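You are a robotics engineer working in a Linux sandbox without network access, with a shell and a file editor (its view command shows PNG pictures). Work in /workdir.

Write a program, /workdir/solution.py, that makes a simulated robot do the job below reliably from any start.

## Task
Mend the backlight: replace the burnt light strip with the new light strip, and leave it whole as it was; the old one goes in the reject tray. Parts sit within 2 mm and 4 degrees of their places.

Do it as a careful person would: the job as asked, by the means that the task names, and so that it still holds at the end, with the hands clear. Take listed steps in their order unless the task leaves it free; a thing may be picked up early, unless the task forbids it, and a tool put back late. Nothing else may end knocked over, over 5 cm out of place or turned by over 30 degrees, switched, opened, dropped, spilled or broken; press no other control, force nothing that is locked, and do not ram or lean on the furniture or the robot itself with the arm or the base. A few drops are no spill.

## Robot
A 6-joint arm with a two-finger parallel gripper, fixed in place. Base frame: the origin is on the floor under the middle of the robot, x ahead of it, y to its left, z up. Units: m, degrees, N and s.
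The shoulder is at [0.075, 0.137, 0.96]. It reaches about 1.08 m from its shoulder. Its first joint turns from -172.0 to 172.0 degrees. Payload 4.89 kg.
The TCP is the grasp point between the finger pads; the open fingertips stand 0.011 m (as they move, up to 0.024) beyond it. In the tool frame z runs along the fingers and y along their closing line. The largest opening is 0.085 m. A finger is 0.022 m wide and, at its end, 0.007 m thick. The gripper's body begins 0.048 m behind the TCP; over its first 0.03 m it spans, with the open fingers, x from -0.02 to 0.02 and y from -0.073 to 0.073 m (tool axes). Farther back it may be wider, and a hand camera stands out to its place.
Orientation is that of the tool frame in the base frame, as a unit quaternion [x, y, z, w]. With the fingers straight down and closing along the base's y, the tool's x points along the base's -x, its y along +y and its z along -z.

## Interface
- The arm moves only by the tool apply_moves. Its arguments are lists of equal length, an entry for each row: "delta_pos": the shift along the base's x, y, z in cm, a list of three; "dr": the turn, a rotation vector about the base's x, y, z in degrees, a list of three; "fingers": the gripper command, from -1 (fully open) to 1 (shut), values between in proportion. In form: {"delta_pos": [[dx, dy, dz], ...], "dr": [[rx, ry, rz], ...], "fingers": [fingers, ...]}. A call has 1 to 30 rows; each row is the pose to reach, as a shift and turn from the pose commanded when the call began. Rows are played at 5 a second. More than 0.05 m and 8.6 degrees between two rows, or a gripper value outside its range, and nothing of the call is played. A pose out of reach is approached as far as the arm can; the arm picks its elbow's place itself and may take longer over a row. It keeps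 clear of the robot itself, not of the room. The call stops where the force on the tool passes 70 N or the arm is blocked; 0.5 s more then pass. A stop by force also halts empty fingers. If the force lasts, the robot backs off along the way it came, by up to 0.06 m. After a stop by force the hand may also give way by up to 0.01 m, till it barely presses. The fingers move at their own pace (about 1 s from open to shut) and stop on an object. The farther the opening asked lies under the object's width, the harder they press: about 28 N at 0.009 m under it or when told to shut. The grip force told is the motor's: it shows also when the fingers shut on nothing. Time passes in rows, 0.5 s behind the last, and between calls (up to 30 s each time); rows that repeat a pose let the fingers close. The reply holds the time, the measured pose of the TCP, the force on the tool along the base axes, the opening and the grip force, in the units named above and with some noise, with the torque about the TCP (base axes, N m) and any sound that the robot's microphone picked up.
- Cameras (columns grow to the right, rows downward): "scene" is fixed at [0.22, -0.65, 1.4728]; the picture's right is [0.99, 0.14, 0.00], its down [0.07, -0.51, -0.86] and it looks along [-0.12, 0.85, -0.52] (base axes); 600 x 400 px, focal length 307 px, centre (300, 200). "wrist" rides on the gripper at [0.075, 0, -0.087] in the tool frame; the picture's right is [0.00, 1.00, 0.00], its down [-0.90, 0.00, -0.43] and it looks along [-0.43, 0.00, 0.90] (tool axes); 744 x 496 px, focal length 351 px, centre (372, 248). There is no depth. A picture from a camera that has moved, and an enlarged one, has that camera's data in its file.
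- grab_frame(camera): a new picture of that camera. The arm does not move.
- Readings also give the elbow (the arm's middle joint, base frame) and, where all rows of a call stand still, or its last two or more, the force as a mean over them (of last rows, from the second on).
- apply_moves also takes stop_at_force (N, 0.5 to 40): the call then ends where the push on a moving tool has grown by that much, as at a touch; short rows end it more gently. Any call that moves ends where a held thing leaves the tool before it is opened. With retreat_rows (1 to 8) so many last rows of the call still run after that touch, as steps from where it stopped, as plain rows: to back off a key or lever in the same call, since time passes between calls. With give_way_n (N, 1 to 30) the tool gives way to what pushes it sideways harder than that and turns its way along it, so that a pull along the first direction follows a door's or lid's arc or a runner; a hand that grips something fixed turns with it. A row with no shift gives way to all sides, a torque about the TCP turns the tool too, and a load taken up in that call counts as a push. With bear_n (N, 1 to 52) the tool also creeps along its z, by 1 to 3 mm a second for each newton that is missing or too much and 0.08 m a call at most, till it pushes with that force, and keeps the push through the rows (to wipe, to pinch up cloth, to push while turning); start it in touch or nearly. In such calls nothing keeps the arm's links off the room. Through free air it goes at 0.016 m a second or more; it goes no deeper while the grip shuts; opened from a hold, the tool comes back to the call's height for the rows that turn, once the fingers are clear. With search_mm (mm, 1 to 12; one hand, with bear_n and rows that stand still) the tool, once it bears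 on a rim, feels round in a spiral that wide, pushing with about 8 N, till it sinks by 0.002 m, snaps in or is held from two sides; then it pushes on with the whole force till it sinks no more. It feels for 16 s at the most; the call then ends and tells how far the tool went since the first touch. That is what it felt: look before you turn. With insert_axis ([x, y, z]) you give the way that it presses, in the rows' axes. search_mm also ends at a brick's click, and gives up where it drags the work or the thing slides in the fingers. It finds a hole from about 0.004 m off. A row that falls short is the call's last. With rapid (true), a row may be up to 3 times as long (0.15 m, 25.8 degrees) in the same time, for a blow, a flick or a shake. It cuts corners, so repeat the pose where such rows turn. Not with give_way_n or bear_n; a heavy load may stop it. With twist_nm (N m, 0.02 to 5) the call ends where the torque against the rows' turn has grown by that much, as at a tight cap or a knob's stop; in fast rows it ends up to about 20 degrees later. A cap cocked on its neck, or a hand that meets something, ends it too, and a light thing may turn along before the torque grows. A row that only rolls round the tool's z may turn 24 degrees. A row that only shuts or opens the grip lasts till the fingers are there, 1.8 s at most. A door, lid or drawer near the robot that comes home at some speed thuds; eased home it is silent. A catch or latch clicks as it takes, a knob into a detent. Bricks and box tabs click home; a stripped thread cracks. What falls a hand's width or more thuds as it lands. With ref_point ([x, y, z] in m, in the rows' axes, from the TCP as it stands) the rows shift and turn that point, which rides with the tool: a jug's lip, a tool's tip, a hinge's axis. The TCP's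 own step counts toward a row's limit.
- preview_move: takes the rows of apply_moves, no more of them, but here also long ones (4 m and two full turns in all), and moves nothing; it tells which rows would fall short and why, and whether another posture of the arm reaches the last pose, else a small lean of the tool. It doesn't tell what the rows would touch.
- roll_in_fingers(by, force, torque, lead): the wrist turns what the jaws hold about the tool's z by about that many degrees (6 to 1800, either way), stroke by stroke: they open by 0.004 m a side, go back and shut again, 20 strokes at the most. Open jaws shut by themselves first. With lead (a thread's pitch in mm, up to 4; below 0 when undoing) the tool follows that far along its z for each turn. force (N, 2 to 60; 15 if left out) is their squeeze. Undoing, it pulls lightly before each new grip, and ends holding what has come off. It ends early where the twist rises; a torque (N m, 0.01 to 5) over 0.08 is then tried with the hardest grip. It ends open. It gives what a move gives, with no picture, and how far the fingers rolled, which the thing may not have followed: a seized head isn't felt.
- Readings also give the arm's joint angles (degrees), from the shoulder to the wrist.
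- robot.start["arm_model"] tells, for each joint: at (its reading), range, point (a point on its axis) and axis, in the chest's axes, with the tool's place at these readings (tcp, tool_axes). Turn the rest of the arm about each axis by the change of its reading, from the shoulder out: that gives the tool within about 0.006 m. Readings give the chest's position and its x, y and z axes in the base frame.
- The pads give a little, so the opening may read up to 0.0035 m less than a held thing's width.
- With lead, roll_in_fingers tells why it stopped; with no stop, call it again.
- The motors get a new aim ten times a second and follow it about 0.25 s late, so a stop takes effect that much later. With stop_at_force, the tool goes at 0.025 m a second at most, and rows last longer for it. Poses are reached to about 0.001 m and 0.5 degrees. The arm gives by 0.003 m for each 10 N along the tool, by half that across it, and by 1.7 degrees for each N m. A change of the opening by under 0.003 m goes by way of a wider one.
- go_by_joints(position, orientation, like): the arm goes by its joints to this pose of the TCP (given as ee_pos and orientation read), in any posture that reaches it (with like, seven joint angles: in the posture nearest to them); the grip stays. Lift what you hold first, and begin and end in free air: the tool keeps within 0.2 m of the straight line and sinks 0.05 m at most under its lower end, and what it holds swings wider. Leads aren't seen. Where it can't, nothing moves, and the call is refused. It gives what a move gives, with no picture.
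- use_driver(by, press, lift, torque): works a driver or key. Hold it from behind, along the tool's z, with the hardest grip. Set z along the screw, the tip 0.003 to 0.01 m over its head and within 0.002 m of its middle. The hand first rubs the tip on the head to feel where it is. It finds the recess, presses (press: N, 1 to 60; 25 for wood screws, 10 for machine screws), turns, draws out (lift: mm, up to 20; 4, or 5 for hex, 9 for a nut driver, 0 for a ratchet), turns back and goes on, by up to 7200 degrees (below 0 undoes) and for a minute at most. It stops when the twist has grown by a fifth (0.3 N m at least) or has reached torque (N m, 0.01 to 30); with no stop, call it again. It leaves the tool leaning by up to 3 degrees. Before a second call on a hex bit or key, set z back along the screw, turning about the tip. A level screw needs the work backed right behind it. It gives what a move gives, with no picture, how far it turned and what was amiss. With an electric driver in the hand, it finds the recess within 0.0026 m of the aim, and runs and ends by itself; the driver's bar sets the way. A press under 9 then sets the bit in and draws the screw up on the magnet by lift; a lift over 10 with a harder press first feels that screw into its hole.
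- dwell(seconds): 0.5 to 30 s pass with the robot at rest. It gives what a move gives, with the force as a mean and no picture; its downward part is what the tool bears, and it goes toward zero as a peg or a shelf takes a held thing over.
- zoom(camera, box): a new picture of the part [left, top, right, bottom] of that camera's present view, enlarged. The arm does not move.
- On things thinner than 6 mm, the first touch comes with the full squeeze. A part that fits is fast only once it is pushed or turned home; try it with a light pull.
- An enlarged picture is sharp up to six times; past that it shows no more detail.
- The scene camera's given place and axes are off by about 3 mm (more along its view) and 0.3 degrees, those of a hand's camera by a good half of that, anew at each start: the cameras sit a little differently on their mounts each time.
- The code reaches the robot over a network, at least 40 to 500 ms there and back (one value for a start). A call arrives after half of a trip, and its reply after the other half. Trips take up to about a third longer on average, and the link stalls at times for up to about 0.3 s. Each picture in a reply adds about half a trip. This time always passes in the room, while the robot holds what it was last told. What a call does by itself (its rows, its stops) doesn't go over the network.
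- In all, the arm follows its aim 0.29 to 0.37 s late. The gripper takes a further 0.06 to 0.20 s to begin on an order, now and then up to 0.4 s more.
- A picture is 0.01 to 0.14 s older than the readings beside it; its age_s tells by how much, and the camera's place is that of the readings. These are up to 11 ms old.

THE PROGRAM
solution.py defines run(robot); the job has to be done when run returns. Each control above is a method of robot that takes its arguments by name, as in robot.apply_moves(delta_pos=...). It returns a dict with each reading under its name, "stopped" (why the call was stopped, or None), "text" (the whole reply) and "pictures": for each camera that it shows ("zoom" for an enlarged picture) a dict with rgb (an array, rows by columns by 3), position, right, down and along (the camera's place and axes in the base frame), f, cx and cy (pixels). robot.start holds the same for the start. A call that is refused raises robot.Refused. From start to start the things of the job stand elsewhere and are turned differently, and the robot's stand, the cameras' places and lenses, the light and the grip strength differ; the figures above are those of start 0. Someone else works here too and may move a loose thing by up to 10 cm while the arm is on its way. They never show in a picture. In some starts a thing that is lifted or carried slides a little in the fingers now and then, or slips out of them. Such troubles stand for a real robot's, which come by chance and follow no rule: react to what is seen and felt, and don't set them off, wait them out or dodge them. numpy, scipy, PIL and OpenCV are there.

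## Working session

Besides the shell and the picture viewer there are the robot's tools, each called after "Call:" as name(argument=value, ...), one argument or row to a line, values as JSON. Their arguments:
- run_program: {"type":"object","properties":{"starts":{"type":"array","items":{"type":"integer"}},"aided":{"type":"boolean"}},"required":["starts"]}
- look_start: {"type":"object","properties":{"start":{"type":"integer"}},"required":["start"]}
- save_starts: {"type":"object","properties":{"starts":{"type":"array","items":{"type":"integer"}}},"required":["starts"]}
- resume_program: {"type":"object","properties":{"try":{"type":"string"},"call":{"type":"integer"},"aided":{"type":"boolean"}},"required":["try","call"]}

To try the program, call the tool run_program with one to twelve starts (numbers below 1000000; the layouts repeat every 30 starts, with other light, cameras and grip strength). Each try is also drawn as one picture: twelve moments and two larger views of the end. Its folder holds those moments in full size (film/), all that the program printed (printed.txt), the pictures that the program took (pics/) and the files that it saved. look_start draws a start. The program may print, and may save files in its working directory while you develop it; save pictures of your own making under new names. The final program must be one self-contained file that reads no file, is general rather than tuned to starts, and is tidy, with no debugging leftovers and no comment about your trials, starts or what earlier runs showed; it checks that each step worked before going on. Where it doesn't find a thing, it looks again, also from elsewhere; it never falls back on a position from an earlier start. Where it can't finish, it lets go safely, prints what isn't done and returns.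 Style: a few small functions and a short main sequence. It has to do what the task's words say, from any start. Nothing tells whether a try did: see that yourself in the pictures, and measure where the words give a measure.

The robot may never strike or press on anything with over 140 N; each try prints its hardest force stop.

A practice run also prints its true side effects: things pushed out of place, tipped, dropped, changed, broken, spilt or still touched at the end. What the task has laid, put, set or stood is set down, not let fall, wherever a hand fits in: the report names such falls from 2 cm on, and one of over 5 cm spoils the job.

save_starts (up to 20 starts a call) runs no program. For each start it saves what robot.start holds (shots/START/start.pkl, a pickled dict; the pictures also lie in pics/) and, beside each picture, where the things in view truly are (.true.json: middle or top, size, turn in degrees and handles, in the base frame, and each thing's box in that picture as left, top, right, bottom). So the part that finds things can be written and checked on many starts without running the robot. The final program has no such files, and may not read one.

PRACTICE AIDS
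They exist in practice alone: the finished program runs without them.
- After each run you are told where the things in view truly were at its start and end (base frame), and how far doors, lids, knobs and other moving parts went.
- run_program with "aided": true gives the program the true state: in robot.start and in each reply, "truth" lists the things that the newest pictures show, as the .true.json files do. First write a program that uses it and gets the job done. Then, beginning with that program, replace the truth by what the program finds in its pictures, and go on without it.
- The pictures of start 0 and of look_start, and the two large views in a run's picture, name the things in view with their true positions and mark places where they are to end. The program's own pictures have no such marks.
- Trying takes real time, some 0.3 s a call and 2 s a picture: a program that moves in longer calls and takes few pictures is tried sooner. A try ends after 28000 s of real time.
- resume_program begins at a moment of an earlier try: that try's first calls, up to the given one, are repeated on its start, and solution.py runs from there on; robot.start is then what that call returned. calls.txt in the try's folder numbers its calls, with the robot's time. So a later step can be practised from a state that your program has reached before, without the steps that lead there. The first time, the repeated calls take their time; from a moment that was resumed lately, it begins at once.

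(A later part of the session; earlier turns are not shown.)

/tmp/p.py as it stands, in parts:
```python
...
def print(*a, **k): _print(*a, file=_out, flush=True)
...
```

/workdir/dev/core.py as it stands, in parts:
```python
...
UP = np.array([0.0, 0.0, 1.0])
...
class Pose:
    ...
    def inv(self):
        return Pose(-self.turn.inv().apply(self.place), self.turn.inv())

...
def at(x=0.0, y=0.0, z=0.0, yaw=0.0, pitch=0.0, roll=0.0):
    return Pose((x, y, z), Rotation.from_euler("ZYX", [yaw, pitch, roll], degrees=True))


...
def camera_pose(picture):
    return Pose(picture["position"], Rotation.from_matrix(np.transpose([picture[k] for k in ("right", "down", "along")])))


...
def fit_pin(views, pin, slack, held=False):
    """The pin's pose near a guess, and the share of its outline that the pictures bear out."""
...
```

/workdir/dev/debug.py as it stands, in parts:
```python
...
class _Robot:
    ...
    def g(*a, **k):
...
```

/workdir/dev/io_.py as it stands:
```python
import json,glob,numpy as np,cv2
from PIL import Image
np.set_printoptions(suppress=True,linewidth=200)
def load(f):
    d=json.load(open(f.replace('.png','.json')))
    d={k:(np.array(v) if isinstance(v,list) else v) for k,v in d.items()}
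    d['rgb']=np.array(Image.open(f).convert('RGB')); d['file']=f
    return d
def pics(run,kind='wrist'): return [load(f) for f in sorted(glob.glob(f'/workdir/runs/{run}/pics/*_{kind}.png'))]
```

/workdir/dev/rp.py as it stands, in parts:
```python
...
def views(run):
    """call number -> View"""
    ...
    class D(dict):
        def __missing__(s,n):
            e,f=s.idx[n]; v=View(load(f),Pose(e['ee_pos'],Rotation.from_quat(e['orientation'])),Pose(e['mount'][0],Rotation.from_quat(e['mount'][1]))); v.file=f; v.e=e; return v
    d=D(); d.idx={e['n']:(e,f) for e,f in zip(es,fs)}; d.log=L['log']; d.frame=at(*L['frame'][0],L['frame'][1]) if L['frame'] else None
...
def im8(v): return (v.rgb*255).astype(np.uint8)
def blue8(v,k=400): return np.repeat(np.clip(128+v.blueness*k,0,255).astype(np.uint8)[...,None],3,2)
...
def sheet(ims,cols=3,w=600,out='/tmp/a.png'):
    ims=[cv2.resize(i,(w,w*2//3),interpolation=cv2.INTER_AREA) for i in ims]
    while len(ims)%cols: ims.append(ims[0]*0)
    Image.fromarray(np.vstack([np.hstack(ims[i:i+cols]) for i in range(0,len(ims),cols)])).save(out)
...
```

Call:
run_program(
  starts=[0,1,2,3,4,5,6,7,8,9,10,11],
  aided=true,
)

```text
start 0: the program ran to its end; ended at 293 s after 174 calls; force stops 0; side effects: none; picture: runs/017_start0/film.png
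truly, at the start (base frame, m): light strip middle [0.477, 0.548, 0.779], turned -45.0 degrees; new light strip middle [0.339, 0.771, 0.757], turned 45.0 degrees; light strip middle [0.562, 0.633, 0.779], turned -45.0 degrees; support pin middle [0.536, 0.49, 0.783], turned -45.0 degrees; burnt light strip middle [0.52, 0.591, 0.779], turned -45.0 degrees; reject tray top [0.753, 0.399, 0.744], turned -44.0 degrees; green plug middle [0.741, 0.204, 0.745], turned -45.0 degrees; yellow plug middle [0.773, 0.172, 0.745], turned -45.0 degrees; red plug middle [0.805, 0.14, 0.745], turned -45.0 degrees
truly, at the end (base frame, m): light strip middle [0.477, 0.548, 0.779], turned -45.0 degrees; new light strip middle [0.519, 0.591, 0.779], turned -45.0 degrees; light strip middle [0.562, 0.633, 0.779], turned -45.0 degrees; support pin middle [0.578, 0.532, 0.782], turned -44.0 degrees; burnt light strip middle [0.753, 0.401, 0.749], turned 46.0 degrees; reject tray top [0.753, 0.399, 0.744], turned -44.0 degrees; reject tray middle [0.753, 0.399, 0.753], turned -44.0 degrees; green loom middle [0.824, 0.286, 0.743]; green plug middle [0.906, 0.369, 0.745], turned -45.0 degrees; yellow loom middle [0.856, 0.255, 0.743]; green plug middle [0.741, 0.204, 0.745], turned -45.0 degrees; red loom middle [0.887, 0.223, 0.743]; yellow plug middle [0.773, 0.172, 0.745], turned -45.0 degrees; red plug middle [0.97, 0.306, 0.745], turned -45.0 degrees; red plug middle [0.805, 0.14, 0.745], turned -45.0 degrees; backlight panel middle [0.519, 0.59, 0.769], turned -45.0 degrees

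start 1: the program ran to its end; ended at 323 s after 172 calls; force stops 0; side effects: none; picture: runs/017_start1/film.png
truly, at the start (base frame, m): light strip middle [0.513, 0.513, 0.779], turned -45.0 degrees; new light strip middle [0.375, 0.735, 0.757], turned 45.0 degrees; light strip middle [0.597, 0.598, 0.779], turned -45.0 degrees; support pin middle [0.571, 0.454, 0.783], turned -45.0 degrees; support pin middle [0.613, 0.497, 0.783], turned -45.0 degrees; support pin middle [0.656, 0.539, 0.783], turned -45.0 degrees; burnt light strip middle [0.555, 0.555, 0.779], turned -45.0 degrees; reject tray top [0.784, 0.35, 0.744], turned -42.0 degrees; green plug middle [0.776, 0.168, 0.745], turned -45.0 degrees; yellow plug middle [0.808, 0.137, 0.745], turned -45.0 degrees; red plug middle [0.84, 0.105, 0.745], turned -45.0 degrees
truly, at the end (base frame, m): light strip middle [0.513, 0.513, 0.779], turned -45.0 degrees; new light strip middle [0.555, 0.555, 0.779], turned -45.0 degrees; light strip middle [0.597, 0.598, 0.779], turned -45.0 degrees; support pin middle [0.613, 0.497, 0.782], turned -47.0 degrees; burnt light strip middle [0.785, 0.351, 0.749], turned 47.0 degrees; reject tray top [0.784, 0.35, 0.744], turned -42.0 degrees; reject tray middle [0.784, 0.35, 0.753], turned -42.0 degrees; green loom middle [0.859, 0.251, 0.743]; green plug middle [0.942, 0.334, 0.745], turned -45.0 degrees; yellow loom middle [0.891, 0.219, 0.743]; green plug middle [0.776, 0.168, 0.745], turned -45.0 degrees; yellow plug middle [0.974, 0.302, 0.745], turned -45.0 degrees; yellow plug middle [0.808, 0.137, 0.745], turned -45.0 degrees; red loom middle [0.923, 0.188, 0.743]; red plug middle [0.84, 0.105, 0.745], turned -45.0 degrees;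 backlight panel middle [0.555, 0.555, 0.769], turned -45.0 degrees

start 2: the program ran to its end; ended at 141 s after 81 calls; force stops 0; side effects: none; picture: runs/017_start2/film.png
truly, at the start (base frame, m): light strip middle [0.477, 0.477, 0.779], turned -45.0 degrees; new light strip middle [0.339, 0.7, 0.757], turned 45.0 degrees; light strip middle [0.562, 0.562, 0.779], turned -45.0 degrees; support pin middle [0.419, 0.536, 0.783], turned -45.0 degrees; support pin middle [0.536, 0.419, 0.783], turned -45.0 degrees; support pin middle [0.461, 0.578, 0.783], turned -45.0 degrees; support pin middle [0.578, 0.461, 0.783], turned -45.0 degrees; support pin middle [0.504, 0.62, 0.783], turned -45.0 degrees; burnt light strip middle [0.52, 0.52, 0.779], turned -45.0 degrees; reject tray top [0.734, 0.323, 0.744], turned -42.0 degrees
truly, at the end (base frame, m): light strip middle [0.477, 0.478, 0.779], turned -45.0 degrees; new light strip middle [0.361, 0.678, 0.748], turned 45.0 degrees; light strip middle [0.562, 0.562, 0.779], turned -45.0 degrees; support pin middle [0.419, 0.536, 0.783], turned -45.0 degrees; support pin middle [0.648, 0.373, 0.796], turned 0.0 degrees; support pin middle [0.504, 0.621, 0.783], turned -45.0 degrees; burnt light strip middle [0.566, 0.374, 0.793], turned 0.0 degrees; reject tray top [0.734, 0.323, 0.744], turned -42.0 degrees; backlight panel middle [0.52, 0.52, 0.769], turned -45.0 degrees; leaflet middle [0.662, 0.698, 0.883], turned -46.0 degrees

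start 3: the program ran to its end; ended at 60 s after 37 calls; force stops 0; side effects: none; picture: runs/017_start3/film.png
truly, at the start (base frame, m): light strip middle [0.477, 0.336, 0.779], turned -45.0 degrees; new light strip middle [0.339, 0.559, 0.757], turned 45.0 degrees; light strip middle [0.562, 0.421, 0.779], turned -45.0 degrees; support pin middle [0.536, 0.278, 0.783], turned -45.0 degrees; support pin middle [0.461, 0.437, 0.783], turned -45.0 degrees; support pin middle [0.578, 0.32, 0.783], turned -45.0 degrees; support pin middle [0.504, 0.479, 0.783], turned -45.0 degrees; support pin middle [0.62, 0.362, 0.783], turned -45.0 degrees; burnt light strip middle [0.52, 0.378, 0.779], turned -45.0 degrees; reject tray top [0.772, 0.184, 0.744], turned -58.0 degrees; backlight panel middle [0.52, 0.378, 0.769], turned -45.0 degrees; reject tray middle [0.772, 0.184, 0.753], turned -58.0 degrees; green plug middle [0.741, -0.008, 0.745], turned -45.0 degrees; green loom middle [0.824, 0.074, 0.743]; yellow plug middle [0.773, -0.04, 0.745], turned -45.0 degrees; leaflet middle [0.685, 0.543, 0.883], turned -45.0 degrees
truly, at the end (base frame, m): light strip middle [0.477, 0.336, 0.779], turned -45.0 degrees; new light strip middle [0.339, 0.559, 0.757], turned 45.0 degrees; light strip middle [0.562, 0.421, 0.779], turned -45.0 degrees; support pin middle [0.419, 0.394, 0.783], turned -45.0 degrees; support pin middle [0.536, 0.278, 0.783], turned -45.0 degrees; support pin middle [0.462, 0.437, 0.788], turned -53.0 degrees; support pin middle [0.578, 0.32, 0.783], turned -45.0 degrees; support pin middle [0.504, 0.479, 0.783], turned -45.0 degrees; support pin middle [0.62, 0.362, 0.783], turned -45.0 degrees; burnt light strip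 middle [0.52, 0.378, 0.779], turned -45.0 degrees; reject tray top [0.772, 0.184, 0.744], turned -58.0 degrees; backlight panel middle [0.52, 0.378, 0.769], turned -45.0 degrees; leaflet middle [0.685, 0.543, 0.883], turned -45.0 degrees; reject tray middle [0.772, 0.184, 0.753], turned -58.0 degrees; green loom middle [0.824, 0.074, 0.743]; green plug middle [0.907, 0.157, 0.745], turned -45.0 degrees

start 4: the program ran to its end; ended at 265 s after 149 calls; force stops 0; side effects: none; picture: runs/017_start4/film.png
truly, at the start (base frame, m): light strip middle [0.442, 0.442, 0.779], turned -45.0 degrees; new light strip middle [0.304, 0.665, 0.757], turned 45.0 degrees; light strip middle [0.527, 0.527, 0.779], turned -45.0 degrees; support pin middle [0.384, 0.5, 0.783], turned -45.0 degrees; support pin middle [0.426, 0.543, 0.783], turned -45.0 degrees; support pin middle [0.543, 0.426, 0.783], turned -45.0 degrees; support pin middle [0.468, 0.585, 0.783], turned -45.0 degrees; support pin middle [0.585, 0.468, 0.783], turned -45.0 degrees; burnt light strip middle [0.484, 0.484, 0.779], turned -45.0 degrees; reject tray top [0.754, 0.313, 0.744], turned -59.0 degrees; backlight panel middle [0.484, 0.484, 0.769], turned -45.0 degrees; leaflet middle [0.63, 0.665, 0.883], turned -46.0 degrees
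truly, at the end (base frame, m): light strip middle [0.442, 0.442, 0.779], turned -45.0 degrees; new light strip middle [0.484, 0.484, 0.779], turned -45.0 degrees; light strip middle [0.527, 0.527, 0.779], turned -45.0 degrees; support pin middle [0.383, 0.5, 0.783], turned -45.0 degrees; support pin middle [0.5, 0.384, 0.783], turned -45.0 degrees; support pin middle [0.426, 0.543, 0.782], turned -43.0 degrees; support pin middle [0.543, 0.426, 0.782], turned -44.0 degrees; support pin middle [0.468, 0.585, 0.783], turned -45.0 degrees; support pin middle [0.585, 0.468, 0.783], turned -45.0 degrees; burnt light strip middle [0.531, 0.337, 0.793], turned 0.0 degrees; reject tray top [0.754, 0.313, 0.744], turned -59.0 degrees; backlight panel middle [0.484, 0.484, 0.769], turned -45.0 degrees; leaflet middle [0.63, 0.665, 0.883], turned -46.0 degrees; reject tray middle [0.754, 0.313, 0.753], turned -59.0 degrees; green loom middle [0.789, 0.18, 0.743]; green plug middle [0.871, 0.263, 0.745], turned -45.0 degrees

start 5: the program ran to its end; ended at 249 s after 123 calls; force stops 0; side effects: none; picture: runs/017_start5/film.png
truly, at the start (base frame, m): light strip middle [0.477, 0.407, 0.779], turned -45.0 degrees; new light strip middle [0.339, 0.629, 0.757], turned 45.0 degrees; light strip middle [0.562, 0.491, 0.779], turned -45.0 degrees; support pin middle [0.419, 0.465, 0.783], turned -45.0 degrees; support pin middle [0.536, 0.348, 0.783], turned -45.0 degrees; support pin middle [0.461, 0.507, 0.783], turned -45.0 degrees; support pin middle [0.578, 0.391, 0.783], turned -45.0 degrees; support pin middle [0.504, 0.55, 0.783], turned -45.0 degrees; burnt light strip middle [0.52, 0.449, 0.779], turned -45.0 degrees; reject tray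 top [0.74, 0.244, 0.744], turned -42.0 degrees; backlight panel middle [0.52, 0.449, 0.769], turned -45.0 degrees
truly, at the end (base frame, m): light strip middle [0.477, 0.406, 0.779], turned -45.0 degrees; new light strip middle [0.519, 0.449, 0.779], turned -45.0 degrees; light strip middle [0.561, 0.491, 0.779], turned -45.0 degrees; support pin middle [0.418, 0.464, 0.783], turned -45.0 degrees; support pin middle [0.535, 0.348, 0.783], turned -45.0 degrees; support pin middle [0.438, 0.474, 0.774], turned 105.0 degrees; support pin middle [0.503, 0.55, 0.783], turned -45.0 degrees; support pin middle [0.62, 0.433, 0.783], turned -45.0 degrees; burnt light strip middle [0.566, 0.302, 0.793], turned 0.0 degrees; reject tray top [0.74, 0.244, 0.744], turned -42.0 degrees; backlight panel middle [0.519, 0.449, 0.769], turned -45.0 degrees; leaflet middle [0.685, 0.614, 0.883], turned -45.0 degrees; reject tray middle [0.74, 0.244, 0.753], turned -42.0 degrees

start 6: the program ran to its end; ended at 269 s after 151 calls; force stops 0; side effects: none; picture: runs/017_start6/film.png
truly, at the start (base frame, m): light strip middle [0.548, 0.477, 0.779], turned -45.0 degrees; new light strip middle [0.41, 0.7, 0.757], turned 45.0 degrees; light strip middle [0.633, 0.562, 0.779], turned -45.0 degrees; burnt light strip middle [0.59, 0.52, 0.779], turned -45.0 degrees; reject tray top [0.835, 0.353, 0.744], turned -44.0 degrees
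truly, at the end (base frame, m): light strip middle [0.548, 0.477, 0.779], turned -45.0 degrees; new light strip middle [0.591, 0.52, 0.779], turned -45.0 degrees; light strip middle [0.633, 0.562, 0.779], turned -45.0 degrees; support pin middle [0.49, 0.536, 0.783], turned -45.0 degrees; support pin middle [0.606, 0.419, 0.783], turned -45.0 degrees; support pin middle [0.532, 0.578, 0.782], turned 0.0 degrees; support pin middle [0.655, 0.453, 0.785], turned -42.0 degrees; support pin middle [0.574, 0.621, 0.783], turned -45.0 degrees; support pin middle [0.691, 0.504, 0.783], turned -45.0 degrees; burnt light strip middle [0.637, 0.374, 0.793], turned 0.0 degrees; reject tray top [0.835, 0.353, 0.744], turned -44.0 degrees; backlight panel middle [0.59, 0.52, 0.769], turned -45.0 degrees; leaflet middle [0.756, 0.688, 0.883], turned -46.0 degrees; reject tray middle [0.835, 0.353, 0.753], turned -44.0 degrees; green loom middle [0.895, 0.216, 0.743]; green plug middle [0.977, 0.299, 0.745], turned -45.0 degrees

start 7: the program ran to its end; ended at 296 s after 174 calls; force stops 0; side effects: none; picture: runs/017_start7/film.png
truly, at the start (base frame, m): light strip middle [0.442, 0.371, 0.779], turned -45.0 degrees; new light strip middle [0.304, 0.594, 0.757], turned 45.0 degrees; light strip middle [0.527, 0.456, 0.779], turned -45.0 degrees; support pin middle [0.384, 0.43, 0.783], turned -45.0 degrees; support pin middle [0.5, 0.313, 0.783], turned -45.0 degrees; support pin middle [0.426, 0.472, 0.783], turned -45.0 degrees; support pin middle [0.543, 0.355, 0.783], turned -45.0 degrees; support pin middle [0.468, 0.514, 0.783], turned -45.0 degrees; support pin middle [0.585, 0.398, 0.783], turned -45.0 degrees; burnt light strip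 middle [0.484, 0.414, 0.779], turned -45.0 degrees; reject tray top [0.753, 0.284, 0.744], turned -46.0 degrees; backlight panel middle [0.484, 0.414, 0.769], turned -45.0 degrees; leaflet middle [0.65, 0.579, 0.883], turned -45.0 degrees
truly, at the end (base frame, m): light strip middle [0.442, 0.372, 0.779], turned -45.0 degrees; new light strip middle [0.485, 0.414, 0.779], turned -45.0 degrees; light strip middle [0.527, 0.456, 0.779], turned -45.0 degrees; support pin middle [0.543, 0.356, 0.783], turned -46.0 degrees; burnt light strip middle [0.755, 0.286, 0.749], turned 45.0 degrees; reject tray top [0.753, 0.284, 0.744], turned -46.0 degrees; reject tray middle [0.753, 0.284, 0.753], turned -46.0 degrees; green plug middle [0.871, 0.192, 0.745], turned -45.0 degrees; green loom middle [0.789, 0.109, 0.743]; yellow plug middle [0.903, 0.161, 0.745], turned -45.0 degrees; yellow loom middle [0.82, 0.078, 0.743]; red plug middle [0.935, 0.129, 0.745], turned -45.0 degrees; leaflet middle [0.65, 0.579, 0.883], turned -45.0 degrees; red loom middle [0.852, 0.046, 0.743]; green plug middle [0.706, 0.027, 0.745], turned -45.0 degrees; backlight panel middle [0.485, 0.414, 0.769], turned -45.0 degrees

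start 8: the program ran to its end; ended at 319 s after 172 calls; force stops 0; side effects: none; picture: runs/017_start8/film.png
truly, at the start (base frame, m): light strip middle [0.477, 0.548, 0.779], turned -45.0 degrees; new light strip middle [0.339, 0.771, 0.757], turned 45.0 degrees; light strip middle [0.562, 0.633, 0.779], turned -45.0 degrees; support pin middle [0.419, 0.606, 0.783], turned -45.0 degrees; support pin middle [0.536, 0.49, 0.783], turned -45.0 degrees; support pin middle [0.461, 0.649, 0.783], turned -45.0 degrees; support pin middle [0.578, 0.532, 0.783], turned -45.0 degrees; support pin middle [0.504, 0.691, 0.783], turned -45.0 degrees; burnt light strip middle [0.52, 0.59, 0.779], turned -45.0 degrees; reject tray top [0.735, 0.367, 0.744], turned -43.0 degrees
truly, at the end (base frame, m): light strip middle [0.477, 0.548, 0.779], turned -45.0 degrees; new light strip middle [0.52, 0.591, 0.779], turned -45.0 degrees; light strip middle [0.562, 0.633, 0.779], turned -45.0 degrees; support pin middle [0.582, 0.529, 0.787], turned -59.0 degrees; burnt light strip middle [0.736, 0.37, 0.749], turned 47.0 degrees; reject tray top [0.735, 0.367, 0.744], turned -43.0 degrees; reject tray middle [0.735, 0.367, 0.753], turned -43.0 degrees; green loom middle [0.824, 0.286, 0.743]; green plug middle [0.741, 0.204, 0.745], turned -45.0 degrees; yellow loom middle [0.856, 0.255, 0.743]; green plug middle [0.907, 0.369, 0.745], turned -45.0 degrees; yellow plug middle [0.773, 0.172, 0.745], turned -45.0 degrees; yellow plug middle [0.938, 0.337, 0.745], turned -45.0 degrees; red loom middle [0.887, 0.223, 0.743]; red plug middle [0.805, 0.14, 0.745], turned -45.0 degrees; backlight panel middle [0.52, 0.591, 0.769], turned -45.0 degrees

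start 9: the program ran to its end; ended at 105 s after 58 calls; force stops 0; side effects: none; picture: runs/017_start9/film.png
truly, at the start (base frame, m): light strip middle [0.513, 0.513, 0.779], turned -45.0 degrees; new light strip middle [0.375, 0.735, 0.757], turned 45.0 degrees; light strip middle [0.597, 0.598, 0.779], turned -45.0 degrees; support pin middle [0.454, 0.571, 0.783], turned -45.0 degrees; support pin middle [0.571, 0.454, 0.783], turned -45.0 degrees; support pin middle [0.497, 0.614, 0.783], turned -45.0 degrees; support pin middle [0.613, 0.497, 0.783], turned -45.0 degrees; support pin middle [0.656, 0.539, 0.783], turned -45.0 degrees; burnt light strip middle [0.555, 0.555, 0.779], turned -45.0 degrees; reject tray top [0.822, 0.403, 0.744], turned -47.0 degrees; backlight panel middle [0.555, 0.555, 0.769], turned -45.0 degrees
truly, at the end (base frame, m): light strip middle [0.513, 0.513, 0.779], turned -45.0 degrees; new light strip middle [0.375, 0.735, 0.757], turned 45.0 degrees; light strip middle [0.597, 0.598, 0.779], turned -45.0 degrees; support pin middle [0.454, 0.571, 0.783], turned -45.0 degrees; support pin middle [0.571, 0.454, 0.783], turned -45.0 degrees; support pin middle [0.507, 0.503, 0.791], turned -17.0 degrees; support pin middle [0.66, 0.444, 0.797], turned -21.0 degrees; support pin middle [0.539, 0.656, 0.783], turned -45.0 degrees; support pin middle [0.656, 0.539, 0.783], turned -45.0 degrees; burnt light strip middle [0.584, 0.475, 0.79], turned -21.0 degrees; reject tray top [0.822, 0.403, 0.744], turned -47.0 degrees; backlight panel middle [0.555, 0.555, 0.769], turned -45.0 degrees; reject tray middle [0.822, 0.403, 0.753], turned -47.0 degrees; leaflet middle [0.718, 0.723, 0.883], turned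 -44.0 degrees; green loom middle [0.859, 0.251, 0.743]; green plug middle [0.942, 0.334, 0.745], turned -45.0 degrees

start 10: the program ran to its end; ended at 338 s after 170 calls; force stops 0; side effects: none; picture: runs/017_start10/film.png
truly, at the start (base frame, m): light strip middle [0.477, 0.477, 0.779], turned -45.0 degrees; new light strip middle [0.339, 0.7, 0.757], turned 45.0 degrees; light strip middle [0.562, 0.562, 0.779], turned -45.0 degrees; support pin middle [0.419, 0.536, 0.783], turned -45.0 degrees; support pin middle [0.536, 0.419, 0.783], turned -45.0 degrees; support pin middle [0.461, 0.578, 0.783], turned -45.0 degrees; support pin middle [0.504, 0.621, 0.783], turned -45.0 degrees; burnt light strip middle [0.52, 0.52, 0.779], turned -45.0 degrees; reject tray top [0.726, 0.279, 0.744], turned -49.0 degrees; backlight panel middle [0.52, 0.52, 0.769], turned -45.0 degrees; reject tray middle [0.726, 0.279, 0.753], turned -49.0 degrees
truly, at the end (base frame, m): light strip middle [0.477, 0.478, 0.779], turned -45.0 degrees; new light strip middle [0.52, 0.52, 0.779], turned -45.0 degrees; light strip middle [0.562, 0.562, 0.779], turned -45.0 degrees; support pin middle [0.578, 0.462, 0.783], turned -44.0 degrees; burnt light strip middle [0.727, 0.282, 0.749], turned 40.0 degrees; reject tray top [0.726, 0.279, 0.744], turned -49.0 degrees; reject tray middle [0.726, 0.279, 0.753], turned -49.0 degrees; green loom middle [0.824, 0.216, 0.743]; green plug middle [0.741, 0.133, 0.745], turned -45.0 degrees; yellow loom middle [0.856, 0.184, 0.743]; green plug middle [0.906, 0.299, 0.745], turned -45.0 degrees; yellow plug middle [0.773, 0.101, 0.745], turned -45.0 degrees; red loom middle [0.887, 0.152, 0.743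]; yellow plug middle [0.938, 0.267, 0.745], turned -45.0 degrees; red plug middle [0.805, 0.069, 0.745], turned -45.0 degrees; red plug middle [0.97, 0.235, 0.745], turned -45.0 degrees

start 11: the program ran to its end; ended at 316 s after 170 calls; force stops 0; side effects: none; picture: runs/017_start11/film.png
truly, at the start (base frame, m): light strip middle [0.548, 0.477, 0.779], turned -45.0 degrees; new light strip middle [0.41, 0.7, 0.757], turned 45.0 degrees; light strip middle [0.633, 0.562, 0.779], turned -45.0 degrees; support pin middle [0.49, 0.536, 0.783], turned -45.0 degrees; support pin middle [0.606, 0.419, 0.783], turned -45.0 degrees; support pin middle [0.532, 0.578, 0.783], turned -45.0 degrees; support pin middle [0.649, 0.462, 0.783], turned -45.0 degrees; support pin middle [0.574, 0.621, 0.783], turned -45.0 degrees; support pin middle [0.691, 0.504, 0.783], turned -45.0 degrees; burnt light strip middle [0.59, 0.52, 0.779], turned -45.0 degrees; reject tray top [0.805, 0.301, 0.744], turned -40.0 degrees; backlight panel middle [0.59, 0.52, 0.769], turned -45.0 degrees
truly, at the end (base frame, m): light strip middle [0.548, 0.477, 0.779], turned -45.0 degrees; new light strip middle [0.59, 0.52, 0.779], turned -45.0 degrees; light strip middle [0.633, 0.562, 0.779], turned -45.0 degrees; support pin middle [0.489, 0.536, 0.783], turned -45.0 degrees; support pin middle [0.649, 0.461, 0.782], turned -44.0 degrees; burnt light strip middle [0.806, 0.306, 0.749], turned 50.0 degrees; reject tray top [0.805, 0.301, 0.744], turned -40.0 degrees; reject tray middle [0.805, 0.301, 0.753], turned -40.0 degrees; green loom middle [0.895, 0.216, 0.743]; green plug middle [0.977, 0.299, 0.745], turned -45.0 degrees; green plug middle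 [0.812, 0.133, 0.745], turned -45.0 degrees; yellow loom middle [0.926, 0.184, 0.743]; yellow plug middle [1.009, 0.267, 0.745], turned -45.0 degrees; yellow plug middle [0.844, 0.101, 0.745], turned -45.0 degrees; red loom middle [0.958, 0.152, 0.743]; red plug middle [0.875, 0.069, 0.745], turned -45.0 degrees
```

```bash
cd /workdir; for r in runs/017_*; do echo $r; grep -E "TROUBLE|held|END|Error" $r/dbg.txt | cut -c1-170; done
```

```text
runs/017_start0
#58-59 held_strip was (-0.5,-0.0,18.8) is (-0.5,0.0,18.8) (0.0,0.0,-0.0) TRUE [('(-0.8,-0.1,16.2)', 0)]
#81-82 held_strip was (-0.1,0.0,20.3) is (0.0,-0.1,20.5) (0.0,0.0,-0.0) TRUE [('(-0.0,-0.2,17.7)', 0)]
#111-112 held_pin was (0.0,-0.0,28.0) is (-1.4,-0.0,28.0) (0.0,3.2,-0.0) TRUE [('(-0.4,-0.3,21.3)', 0)]
#137-138 held_pin was (-0.7,-0.0,28.2) is (-1.5,-0.0,28.2) (-0.0,4.2,0.1) TRUE [('(-0.4,-0.2,21.9)', 0)]
#165-166 held_strip was (-0.3,-0.0,21.3) is (-0.3,0.0,21.3) (0.0,0.0,0.0) TRUE [('(-0.6,-0.2,19.8)', 0)]
END 174 calls 293.2 s  TRUE new(0.8,-0.1,2.8)h-0t0 sup(-82.6,0.2,5.8)h1t0 bur(-299.1,-30.3,-27.2)h91t0 bac(0.1,0.6,-7.2)h-0t0
runs/017_start1
#56-57 held_strip was (-0.0,0.0,19.6) is (-0.0,0.0,19.6) (0.0,0.0,-0.0) TRUE [('(-0.9,-0.0,15.7)', 0)]
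#79-80 held_strip was (0.0,-0.0,20.2) is (0.1,-0.0,20.1) (0.0,0.2,-0.0) TRUE [('(-0.1,0.1,17.4)', 0)]
#109-110 held_pin was (-0.2,0.0,27.5) is (-0.2,0.0,27.5) (0.0,-0.3,-0.0) TRUE [('(0.4,0.0,20.1)', 0)]
#135-136 held_pin was (-0.3,0.0,27.4) is (-1.2,-0.0,27.4) (0.0,3.9,-0.2) TRUE [('(-1.1,-0.1,20.6)', 0)]
#163-164 held_strip was (-0.2,0.0,20.7) is (-0.2,0.0,20.7) (0.0,0.0,0.0) TRUE [('(0.0,-0.5,16.5)', 0)]
END 172 calls 322.8 s  TRUE new(-0.1,0.0,2.9)h-0t0 sup(-82.1,0.2,5.9)h-2t0 bur(-307.0,-17.9,-27.1)h92t0 bac(-0.1,0.0,-7.1)h-0t0
runs/017_start10
#54-55 held_strip was (0.1,0.0,19.6) is (0.1,-0.0,19.6) (0.0,0.0,0.0) TRUE [('(-0.5,-0.2,16.6)', 0)]
#77-78 held_strip was (0.6,0.0,20.2) is (0.5,-0.3,19.7) (0.1,0.2,-0.0) TRUE [('(0.7,-0.1,17.0)', 0)]
#107-108 held_pin was (0.3,-0.0,27.6) is (-0.8,-0.2,27.6) (0.0,3.8,-0.0) TRUE [('(0.4,0.1,21.2)', 0)]
#133-134 held_pin was (0.2,-0.0,27.6) is (-0.6,-0.2,27.6) (0.0,3.9,-0.1) TRUE [('(0.9,-0.4,21.3)', 0)]
#161-162 held_strip was (0.8,-0.0,20.6) is (0.8,0.0,20.6) (0.0,0.0,0.0) TRUE [('(1.4,-0.2,16.0)', 0)]
END 170 calls 337.5 s  TRUE new(-0.1,-0.3,3.1)h-0t0 sup(-82.1,-0.2,7.1)h1t1 bur(-314.7,22.0,-26.9)h85t0
runs/017_start11
#54-55 held_strip was (0.1,0.0,20.0) is (0.1,0.0,20.0) (-0.0,0.0,-0.0) TRUE [('(-0.1,0.3,18.0)', 0)]
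#77-78 held_strip was (0.2,0.0,19.9) is (0.1,-0.1,20.1) (0.1,-0.1,-0.0) TRUE [('(-0.0,-0.6,18.1)', 0)]
#107-108 held_pin was (-0.3,0.0,27.9) is (-1.1,0.0,27.9) (0.0,3.7,0.0) TRUE [('(-0.0,0.6,22.3)', 0)]
#133-134 held_pin was (-0.4,-0.0,27.5) is (-1.9,0.0,27.5) (0.0,3.7,0.0) TRUE [('(-0.4,-0.3,21.3)', 0)]
#161-162 held_strip was (0.2,-0.0,20.0) is (0.2,0.0,20.0) (-0.0,0.0,0.0) TRUE [('(0.8,0.4,16.2)', 0)]
END 170 calls 316.0 s  TRUE new(0.4,0.3,2.8)h-0t0 sup(-83.1,0.4,5.8)h1t0 bur(-303.7,-0.7,-27.2)h95t0 bac(0.4,0.3,-7.2)h-0t0
runs/017_start2
#54-55 held_strip was (-0.9,0.0,21.0) is (-0.9,0.0,21.0) (-0.0,0.0,-0.0) TRUE [('(-0.6,-0.5,17.8)', 0)]
  #77 138s (247.6,-0.1,63.2) F (1.1,0.0,0.8) w 0.0001   the held thing left the tool; the commanded pose is now the measured one
TROUBLE a move was stopped (stopped in row 3: the held thing left the tool; the commanded pose is now the measured one)
END 81 calls 141.0 s  TRUE new(224.1,0.6,-28.6)h90t96 sup(-194.5,12.9,19.4)h45t0 bur(-135.9,70.3,16.4)h45t0 bac(-0.1,-0.3,-7.6)h0t0
runs/017_start3
#28-33 measure_pin TROUBLE a pin is not where it was expected TRUE sup(-82.3,-0.6,6.7)h0t0
TROUBLE a pin is not where it was expected
END 37 calls 59.6 s  TRUE new(255.7,1.8,-19.3)h90t0 sup(82.4,-0.1,11.7)h-8t3 sup(-82.3,-0.6,6.7)h0t0 bur(-0.3,-0.0,2.7)h0t0 bac(-0.3,-0.0,-7.3)h0t0
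runs/017_start4
#54-55 held_strip was (-0.1,0.0,20.2) is (-0.1,-0.0,20.2) (0.0,0.0,-0.0) TRUE [('(-0.6,0.3,16.5)', 0)]
#77-78 held_strip was (0.0,-0.0,20.4) is (-0.0,0.0,20.3) (-0.1,0.1,0.0) TRUE [('(-0.3,-0.2,17.3)', 0)]
#107-108 held_pin was (0.2,0.0,26.9) is (0.2,0.0,26.9) (0.0,0.1,0.1) TRUE [('(0.4,0.1,20.7)', 0)]
#133-134 held_pin was (-0.1,0.0,27.1) is (-0.2,0.0,27.1) (0.0,-0.1,0.1) TRUE [('(-0.9,0.2,21.2)', 0)]
#140-145 measure_pin TROUBLE a pin is not where it was expected TRUE sup(-82.6,-0.4,5.6)h1t0
TROUBLE a pin is not where it was expected
END 149 calls 264.7 s  TRUE new(0.1,0.5,2.6)h0t0 sup(82.9,-0.1,5.6)h2t0 sup(-82.6,-0.4,5.6)h1t0 bur(-137.2,70.9,16.6)h45t0 bac(0.1,0.5,-7.4)h0t0
runs/017_start5
#54-55 held_strip was (-0.9,0.0,20.3) is (-0.9,-0.0,20.3) (0.0,0.0,-0.0) TRUE [('(-1.4,0.4,17.4)', 0)]
#77-78 held_strip was (-0.5,-0.0,19.4) is (-0.5,-0.0,19.5) (0.1,0.0,0.0) TRUE [('(-0.4,0.2,16.7)', 0)]
#107-108 held_pin was (-1.1,-0.0,26.8) is (-2.2,0.0,26.8) (0.0,3.7,0.3) TRUE [('(-1.6,0.4,20.3)', 1)]
#114-119 measure_pin TROUBLE a pin is not where it was expected TRUE sup(75.6,39.7,-2.1)h150t102
TROUBLE a pin is not where it was expected
END 123 calls 248.2 s  TRUE new(0.5,0.3,2.9)h-0t0 sup(75.6,39.7,-2.1)h150t102 bur(-136.5,71.3,16.9)h45t0 bac(0.5,0.3,-7.1)h-0t0
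runs/017_start6
#56-57 held_strip was (0.1,0.0,19.9) is (0.1,-0.0,19.9) (0.0,0.0,-0.0) TRUE [('(-0.3,0.5,17.5)', 0)]
#79-80 held_strip was (0.9,0.0,20.1) is (0.8,0.0,20.1) (-0.0,0.2,0.0) TRUE [('(0.5,-0.1,18.1)', 0)]
#109-110 held_pin was (0.3,-0.0,26.7) is (-0.1,0.0,26.7) (0.0,0.5,0.2) TRUE [('(-0.1,0.2,20.8)', 0)]
#135-136 held_pin was (0.3,-0.0,27.3) is (-0.8,0.0,27.3) (-0.0,3.8,0.1) TRUE [('(0.4,-0.1,20.8)', 0)]
#142-147 measure_pin TROUBLE a pin is not where it was expected TRUE sup(-92.9,1.2,8.7)h3t52
TROUBLE a pin is not where it was expected
END 151 calls 268.8 s  TRUE new(-0.2,-0.6,2.7)h0t0 sup(82.5,0.3,5.7)h45t0 sup(-92.9,1.2,8.7)h3t52 bur(-136.2,69.7,16.7)h45t0 bac(0.5,0.1,-7.3)h0t0
runs/017_start7
#54-55 held_strip was (0.7,0.0,19.7) is (0.7,-0.0,19.7) (0.0,0.0,0.0) TRUE [('(-0.3,0.1,17.2)', 0)]
#77-78 held_strip was (0.9,0.0,20.3) is (0.6,0.2,21.4) (4.0,-0.5,0.0) TRUE [('(1.4,-0.2,20.1)', 3)]
#107-108 held_pin was (0.6,-0.0,26.8) is (-0.9,0.1,26.8) (0.0,3.6,-0.1) TRUE [('(0.6,-0.1,20.5)', 0)]
#133-134 held_pin was (1.2,-0.0,26.7) is (0.4,0.0,26.7) (-0.0,3.8,-0.2) TRUE [('(0.9,0.4,21.3)', 0)]
#165-166 held_strip was (1.2,-0.0,20.0) is (1.2,0.0,20.0) (0.0,0.0,0.0) TRUE [('(0.8,-0.3,18.4)', 1)]
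END 174 calls 296.1 s  TRUE new(-0.4,-0.8,2.7)h-0t0 sup(-82.4,-0.3,6.7)h-1t1 bur(-282.3,-99.6,-27.3)h90t0 bac(-0.4,-0.8,-7.3)h-0t0
runs/017_start8
#56-57 held_strip was (-0.1,0.0,20.5) is (-0.1,0.0,20.5) (0.0,0.0,-0.0) TRUE [('(-0.7,-0.3,17.8)', 0)]
#79-80 held_strip was (-0.5,0.0,19.9) is (-0.7,-0.1,19.8) (-0.1,0.1,0.0) TRUE [('(-0.0,-0.1,17.0)', 0)]
#109-110 held_pin was (-0.4,-0.0,26.8) is (-0.3,-0.1,26.8) (0.0,0.2,0.0) TRUE [('(-0.5,0.6,19.7)', 0)]
#135-136 held_pin was (-0.6,-0.0,26.7) is (-1.9,-0.1,26.7) (0.0,3.6,-0.1) TRUE [('(-0.3,0.4,19.7)', 0)]
#163-164 held_strip was (-0.2,-0.0,19.5) is (-0.2,0.0,19.5) (0.0,0.0,0.0) TRUE [('(-0.0,-0.3,15.0)', 0)]
END 172 calls 319.1 s  TRUE new(0.3,-0.5,3.0)h0t0 sup(-87.4,-0.7,11.0)h-14t20 bur(-308.7,2.5,-27.0)h92t0 bac(0.3,-0.5,-7.0)h0t0
runs/017_start9
  #54 101s (-117.2,59.1,61.9) F (0.6,0.2,-0.3) w 0.0001   the held thing left the tool; the commanded pose is now the measured one
TROUBLE a move was stopped (stopped in row 12: the held thing left the tool; the commanded pose is now the measured one)
END 58 calls 105.1 s  TRUE new(254.5,1.0,-19.5)h90t0 sup(-3.2,70.7,14.5)h28t10 sup(-152.8,3.7,20.5)h24t10 bur(-77.3,35.8,13.5)h24t10 bac(-0.1,0.0,-7.5)h0t0
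```

```bash
cd /workdir && cat > /tmp/t.py <<'E'
exec(open('/workdir/dev/rp.py').read())
ims=[]
for r,n in (('017_start0',112),('017_start10',108),('017_start5',108)):
    V=views(r); ims+=[im8(V[n])]
for r,ns in (('017_start3',(31,33)),('017_start4',(143,145))):
    V=views(r); ns=[n for n in V.idx if ns[0]-2<=n<=ns[1]]; ims+=[blue8(V[ns[0]],600),im8(V[ns[1]]),blue8(V[ns[1]],600)]
for r in('017_start2','017_start9'):
    V=views(r); ims+=[im8(V[max(V.idx)])]
ims.append(im8(views('017_start7')[78]))
sheet(ims)
E
python3 /tmp/t.py
```

```text
(no output)
```

View /tmp/a.png

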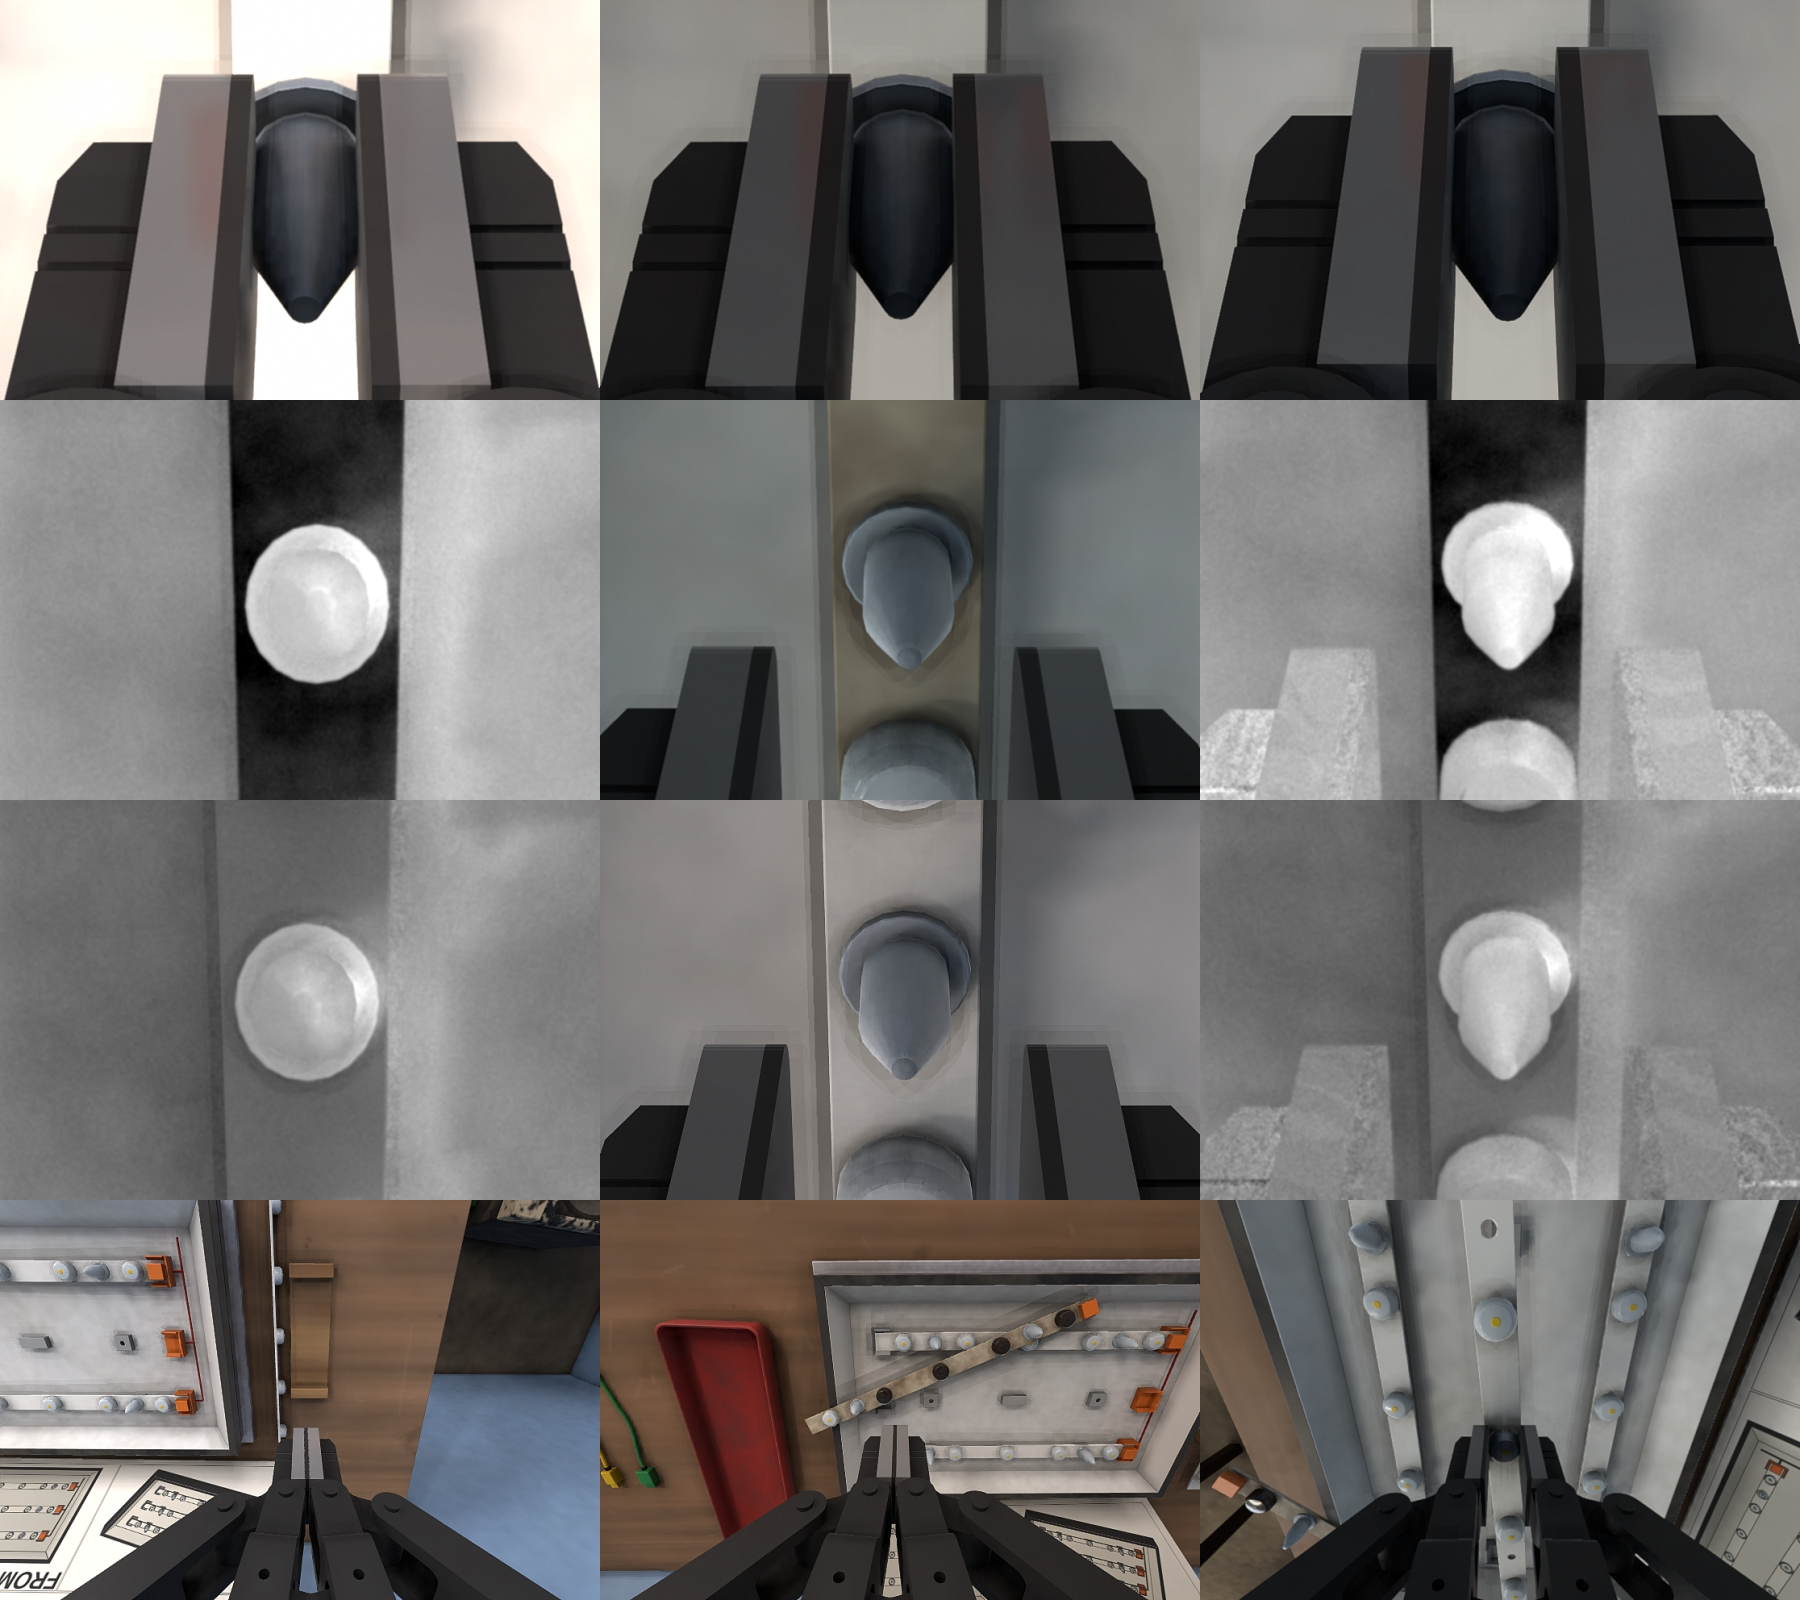

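```bash
cd /workdir && cat > /tmp/t.py <<'E'
exec(open('/workdir/dev/rp.py').read())
for r in ('017_start3','017_start4'):
    V=views(r); o=[]
    for n,(e,f) in V.idx.items():
        d=json.load(open(f.replace('.png','.json'))); T=Pose(e['ee_pos'],Rotation.from_quat(e['orientation'])); c=camera_pose(d)
        o.append(np.r_[(c.place-T([.075,0,-.087]))*1e3,(T.turn.inv()*c.turn).as_euler('ZYX',degrees=True)])
    o=np.array(o); print(r,o.std(0).round(3),abs(o-np.median(o,0)).max(0).round(2))
for s in range(12):
    r=f'017_start{s}'; V=views(r); out=[]
    for l in open(f'runs/{r}/dbg.txt'):
        m=re.match(r'#\d+-(\d+) held_pin was \((.*?)\)',l)
        if m:
            v=V[int(m[1])]; g=v.tool*at(*np.array(eval(m[2]))/1e3,roll=180); v.darkness=v.blueness
            pin,sh=fit_pin([v],g,[0.003, 0.0001, 0, 0, 10, .3],True); q=g.inv()*pin; out.append(f'held {q.place[0]*1e3:.1f} {np.degrees(q.turn.apply(UP)[0]):.1f} {sh:.2f}|')
        m=re.match(r'#(\d+)-(\d+) measure_pin \((.*?)\)',l)
        if m:
            vs=[V[n] for n in V.idx if int(m[1])<n<=int(m[2])]
            pin,sh=fit_pin(vs,V.frame*at(*np.array(eval(m[3]))/1e3),[0.003, 0.003, 0.005, 0, 10, 10])
            d=[(pin.inv()*fit_pin([v],pin,[.003,.003,0,0,0,0])[0]).place[1]*1e3 for v in vs]
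            out.append(f'{sh:.2f}/{d[0]-d[1]:.2f}')
    print(s,*out)
E
python3 /tmp/t.py; grep -v TRUE runs/017_start5/dbg.txt | tail -5;  grep -v TRUE runs/017_start6/dbg.txt | tail -4; grep -v TRUE runs/017_start8/dbg.txt | tail -4; python3 -c "
import cv2; print(cv2.__version__, hasattr(cv2,'createLineSegmentDetector'))"
```

```text
017_start3 [0.196 0.178 0.122 0.037 0.066 0.054] [0.28 0.35 0.24 0.1  0.14 0.16]
017_start4 [0.144 0.173 0.142 0.036 0.061 0.081] [0.27 0.43 0.31 0.11 0.21 0.18]
0 0.81/0.24 0.78/0.23 0.78/0.16 held -0.5 1.7 0.60| 0.82/0.10 0.71/0.24 held 0.0 2.6 0.60| 0.88/-0.11
1 0.94/0.09 0.92/0.08 0.95/-0.10 held -0.2 0.9 0.84| 0.91/-0.02 0.80/0.15 held 0.1 1.7 0.79| 0.95/-0.04
2 0.67/-0.30 0.96/0.00
3 0.65/-0.36
4 0.92/-0.10 0.85/-0.20 0.80/-0.13 held -1.1 4.3 0.56| 0.83/-0.12 0.92/-0.10 held -0.2 1.0 0.75|
5 0.95/0.08 0.67/-0.29 0.65/0.25 held -0.2 1.5 0.75|
6 0.92/-0.06 0.65/-0.31 0.66/-0.19 held -1.6 4.7 0.60| 0.61/-0.31 0.88/-0.12 held -0.2 1.5 0.84|
7 0.73/0.30 0.64/0.37 0.69/0.23 held -0.6 1.6 0.76| 0.77/0.21 0.75/0.25 held 0.2 1.6 0.71| 0.74/0.18
8 0.75/-0.25 0.74/-0.26 0.96/-0.07 held -0.1 1.5 0.71| 0.82/-0.18 0.86/-0.16 held -1.4 4.5 0.62| 0.61/-0.29
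9 0.88/-0.15 0.73/-0.25
10 0.88/0.12 0.92/0.10 0.94/-0.00 held -0.2 2.0 0.64| 0.77/0.17 0.97/0.05 held 0.2 1.9 0.64| 0.81/0.10
11 0.95/-0.09 0.68/0.33 0.96/0.05 held 0.1 1.8 0.71| 0.79/0.13 0.92/-0.10 held -0.5 1.8 0.75| 0.81/0.09
  #36 71s (-81.3,-0.4,38.1) F (-0.3,0.2,0.2) w 0.009 pop 
  #57 116s (-135.5,72.0,34.2) F (-0.2,-1.4,0.4) w 0.0162   the force on 
  #80 169s (1.1,0.7,19.4) F (1.1,-0.3,-0.9) w 0.0157   the force on 
  #111 230s (84.1,2.0,33.3) F (0.2,-0.2,0.3) w 0.0087   the force on 
TROUBLE a pin is not where it was expected
  #82 155s (-0.6,-0.0,21.4) F (-0.2,-0.7,0.7) w 0.0161   the force on 
  #113 210s (82.6,0.2,25.2) F (-2.4,-3.0,7.3) w 0.0086 snap 
  #139 253s (-83.2,-0.6,33.8) F (0.8,0.0,0.7) w 0.009   the force on 
TROUBLE a pin is not where it was expected
  #82 157s (1.3,-0.1,19.8) F (0.9,-0.1,-1.3) w 0.016   the force on 
  #113 214s (83.1,-0.1,26.6) F (-0.7,-3.1,12.5) w 0.0086 snap 
  #139 258s (-81.4,-0.5,33.1) F (-0.7,-0.9,0.6) w 0.009   the force on 
  #166 307s (-308.5,2.8,-7.9) F (0.5,-0.5,0.7) w 0.0159   the force on 
4.12.0 True
```

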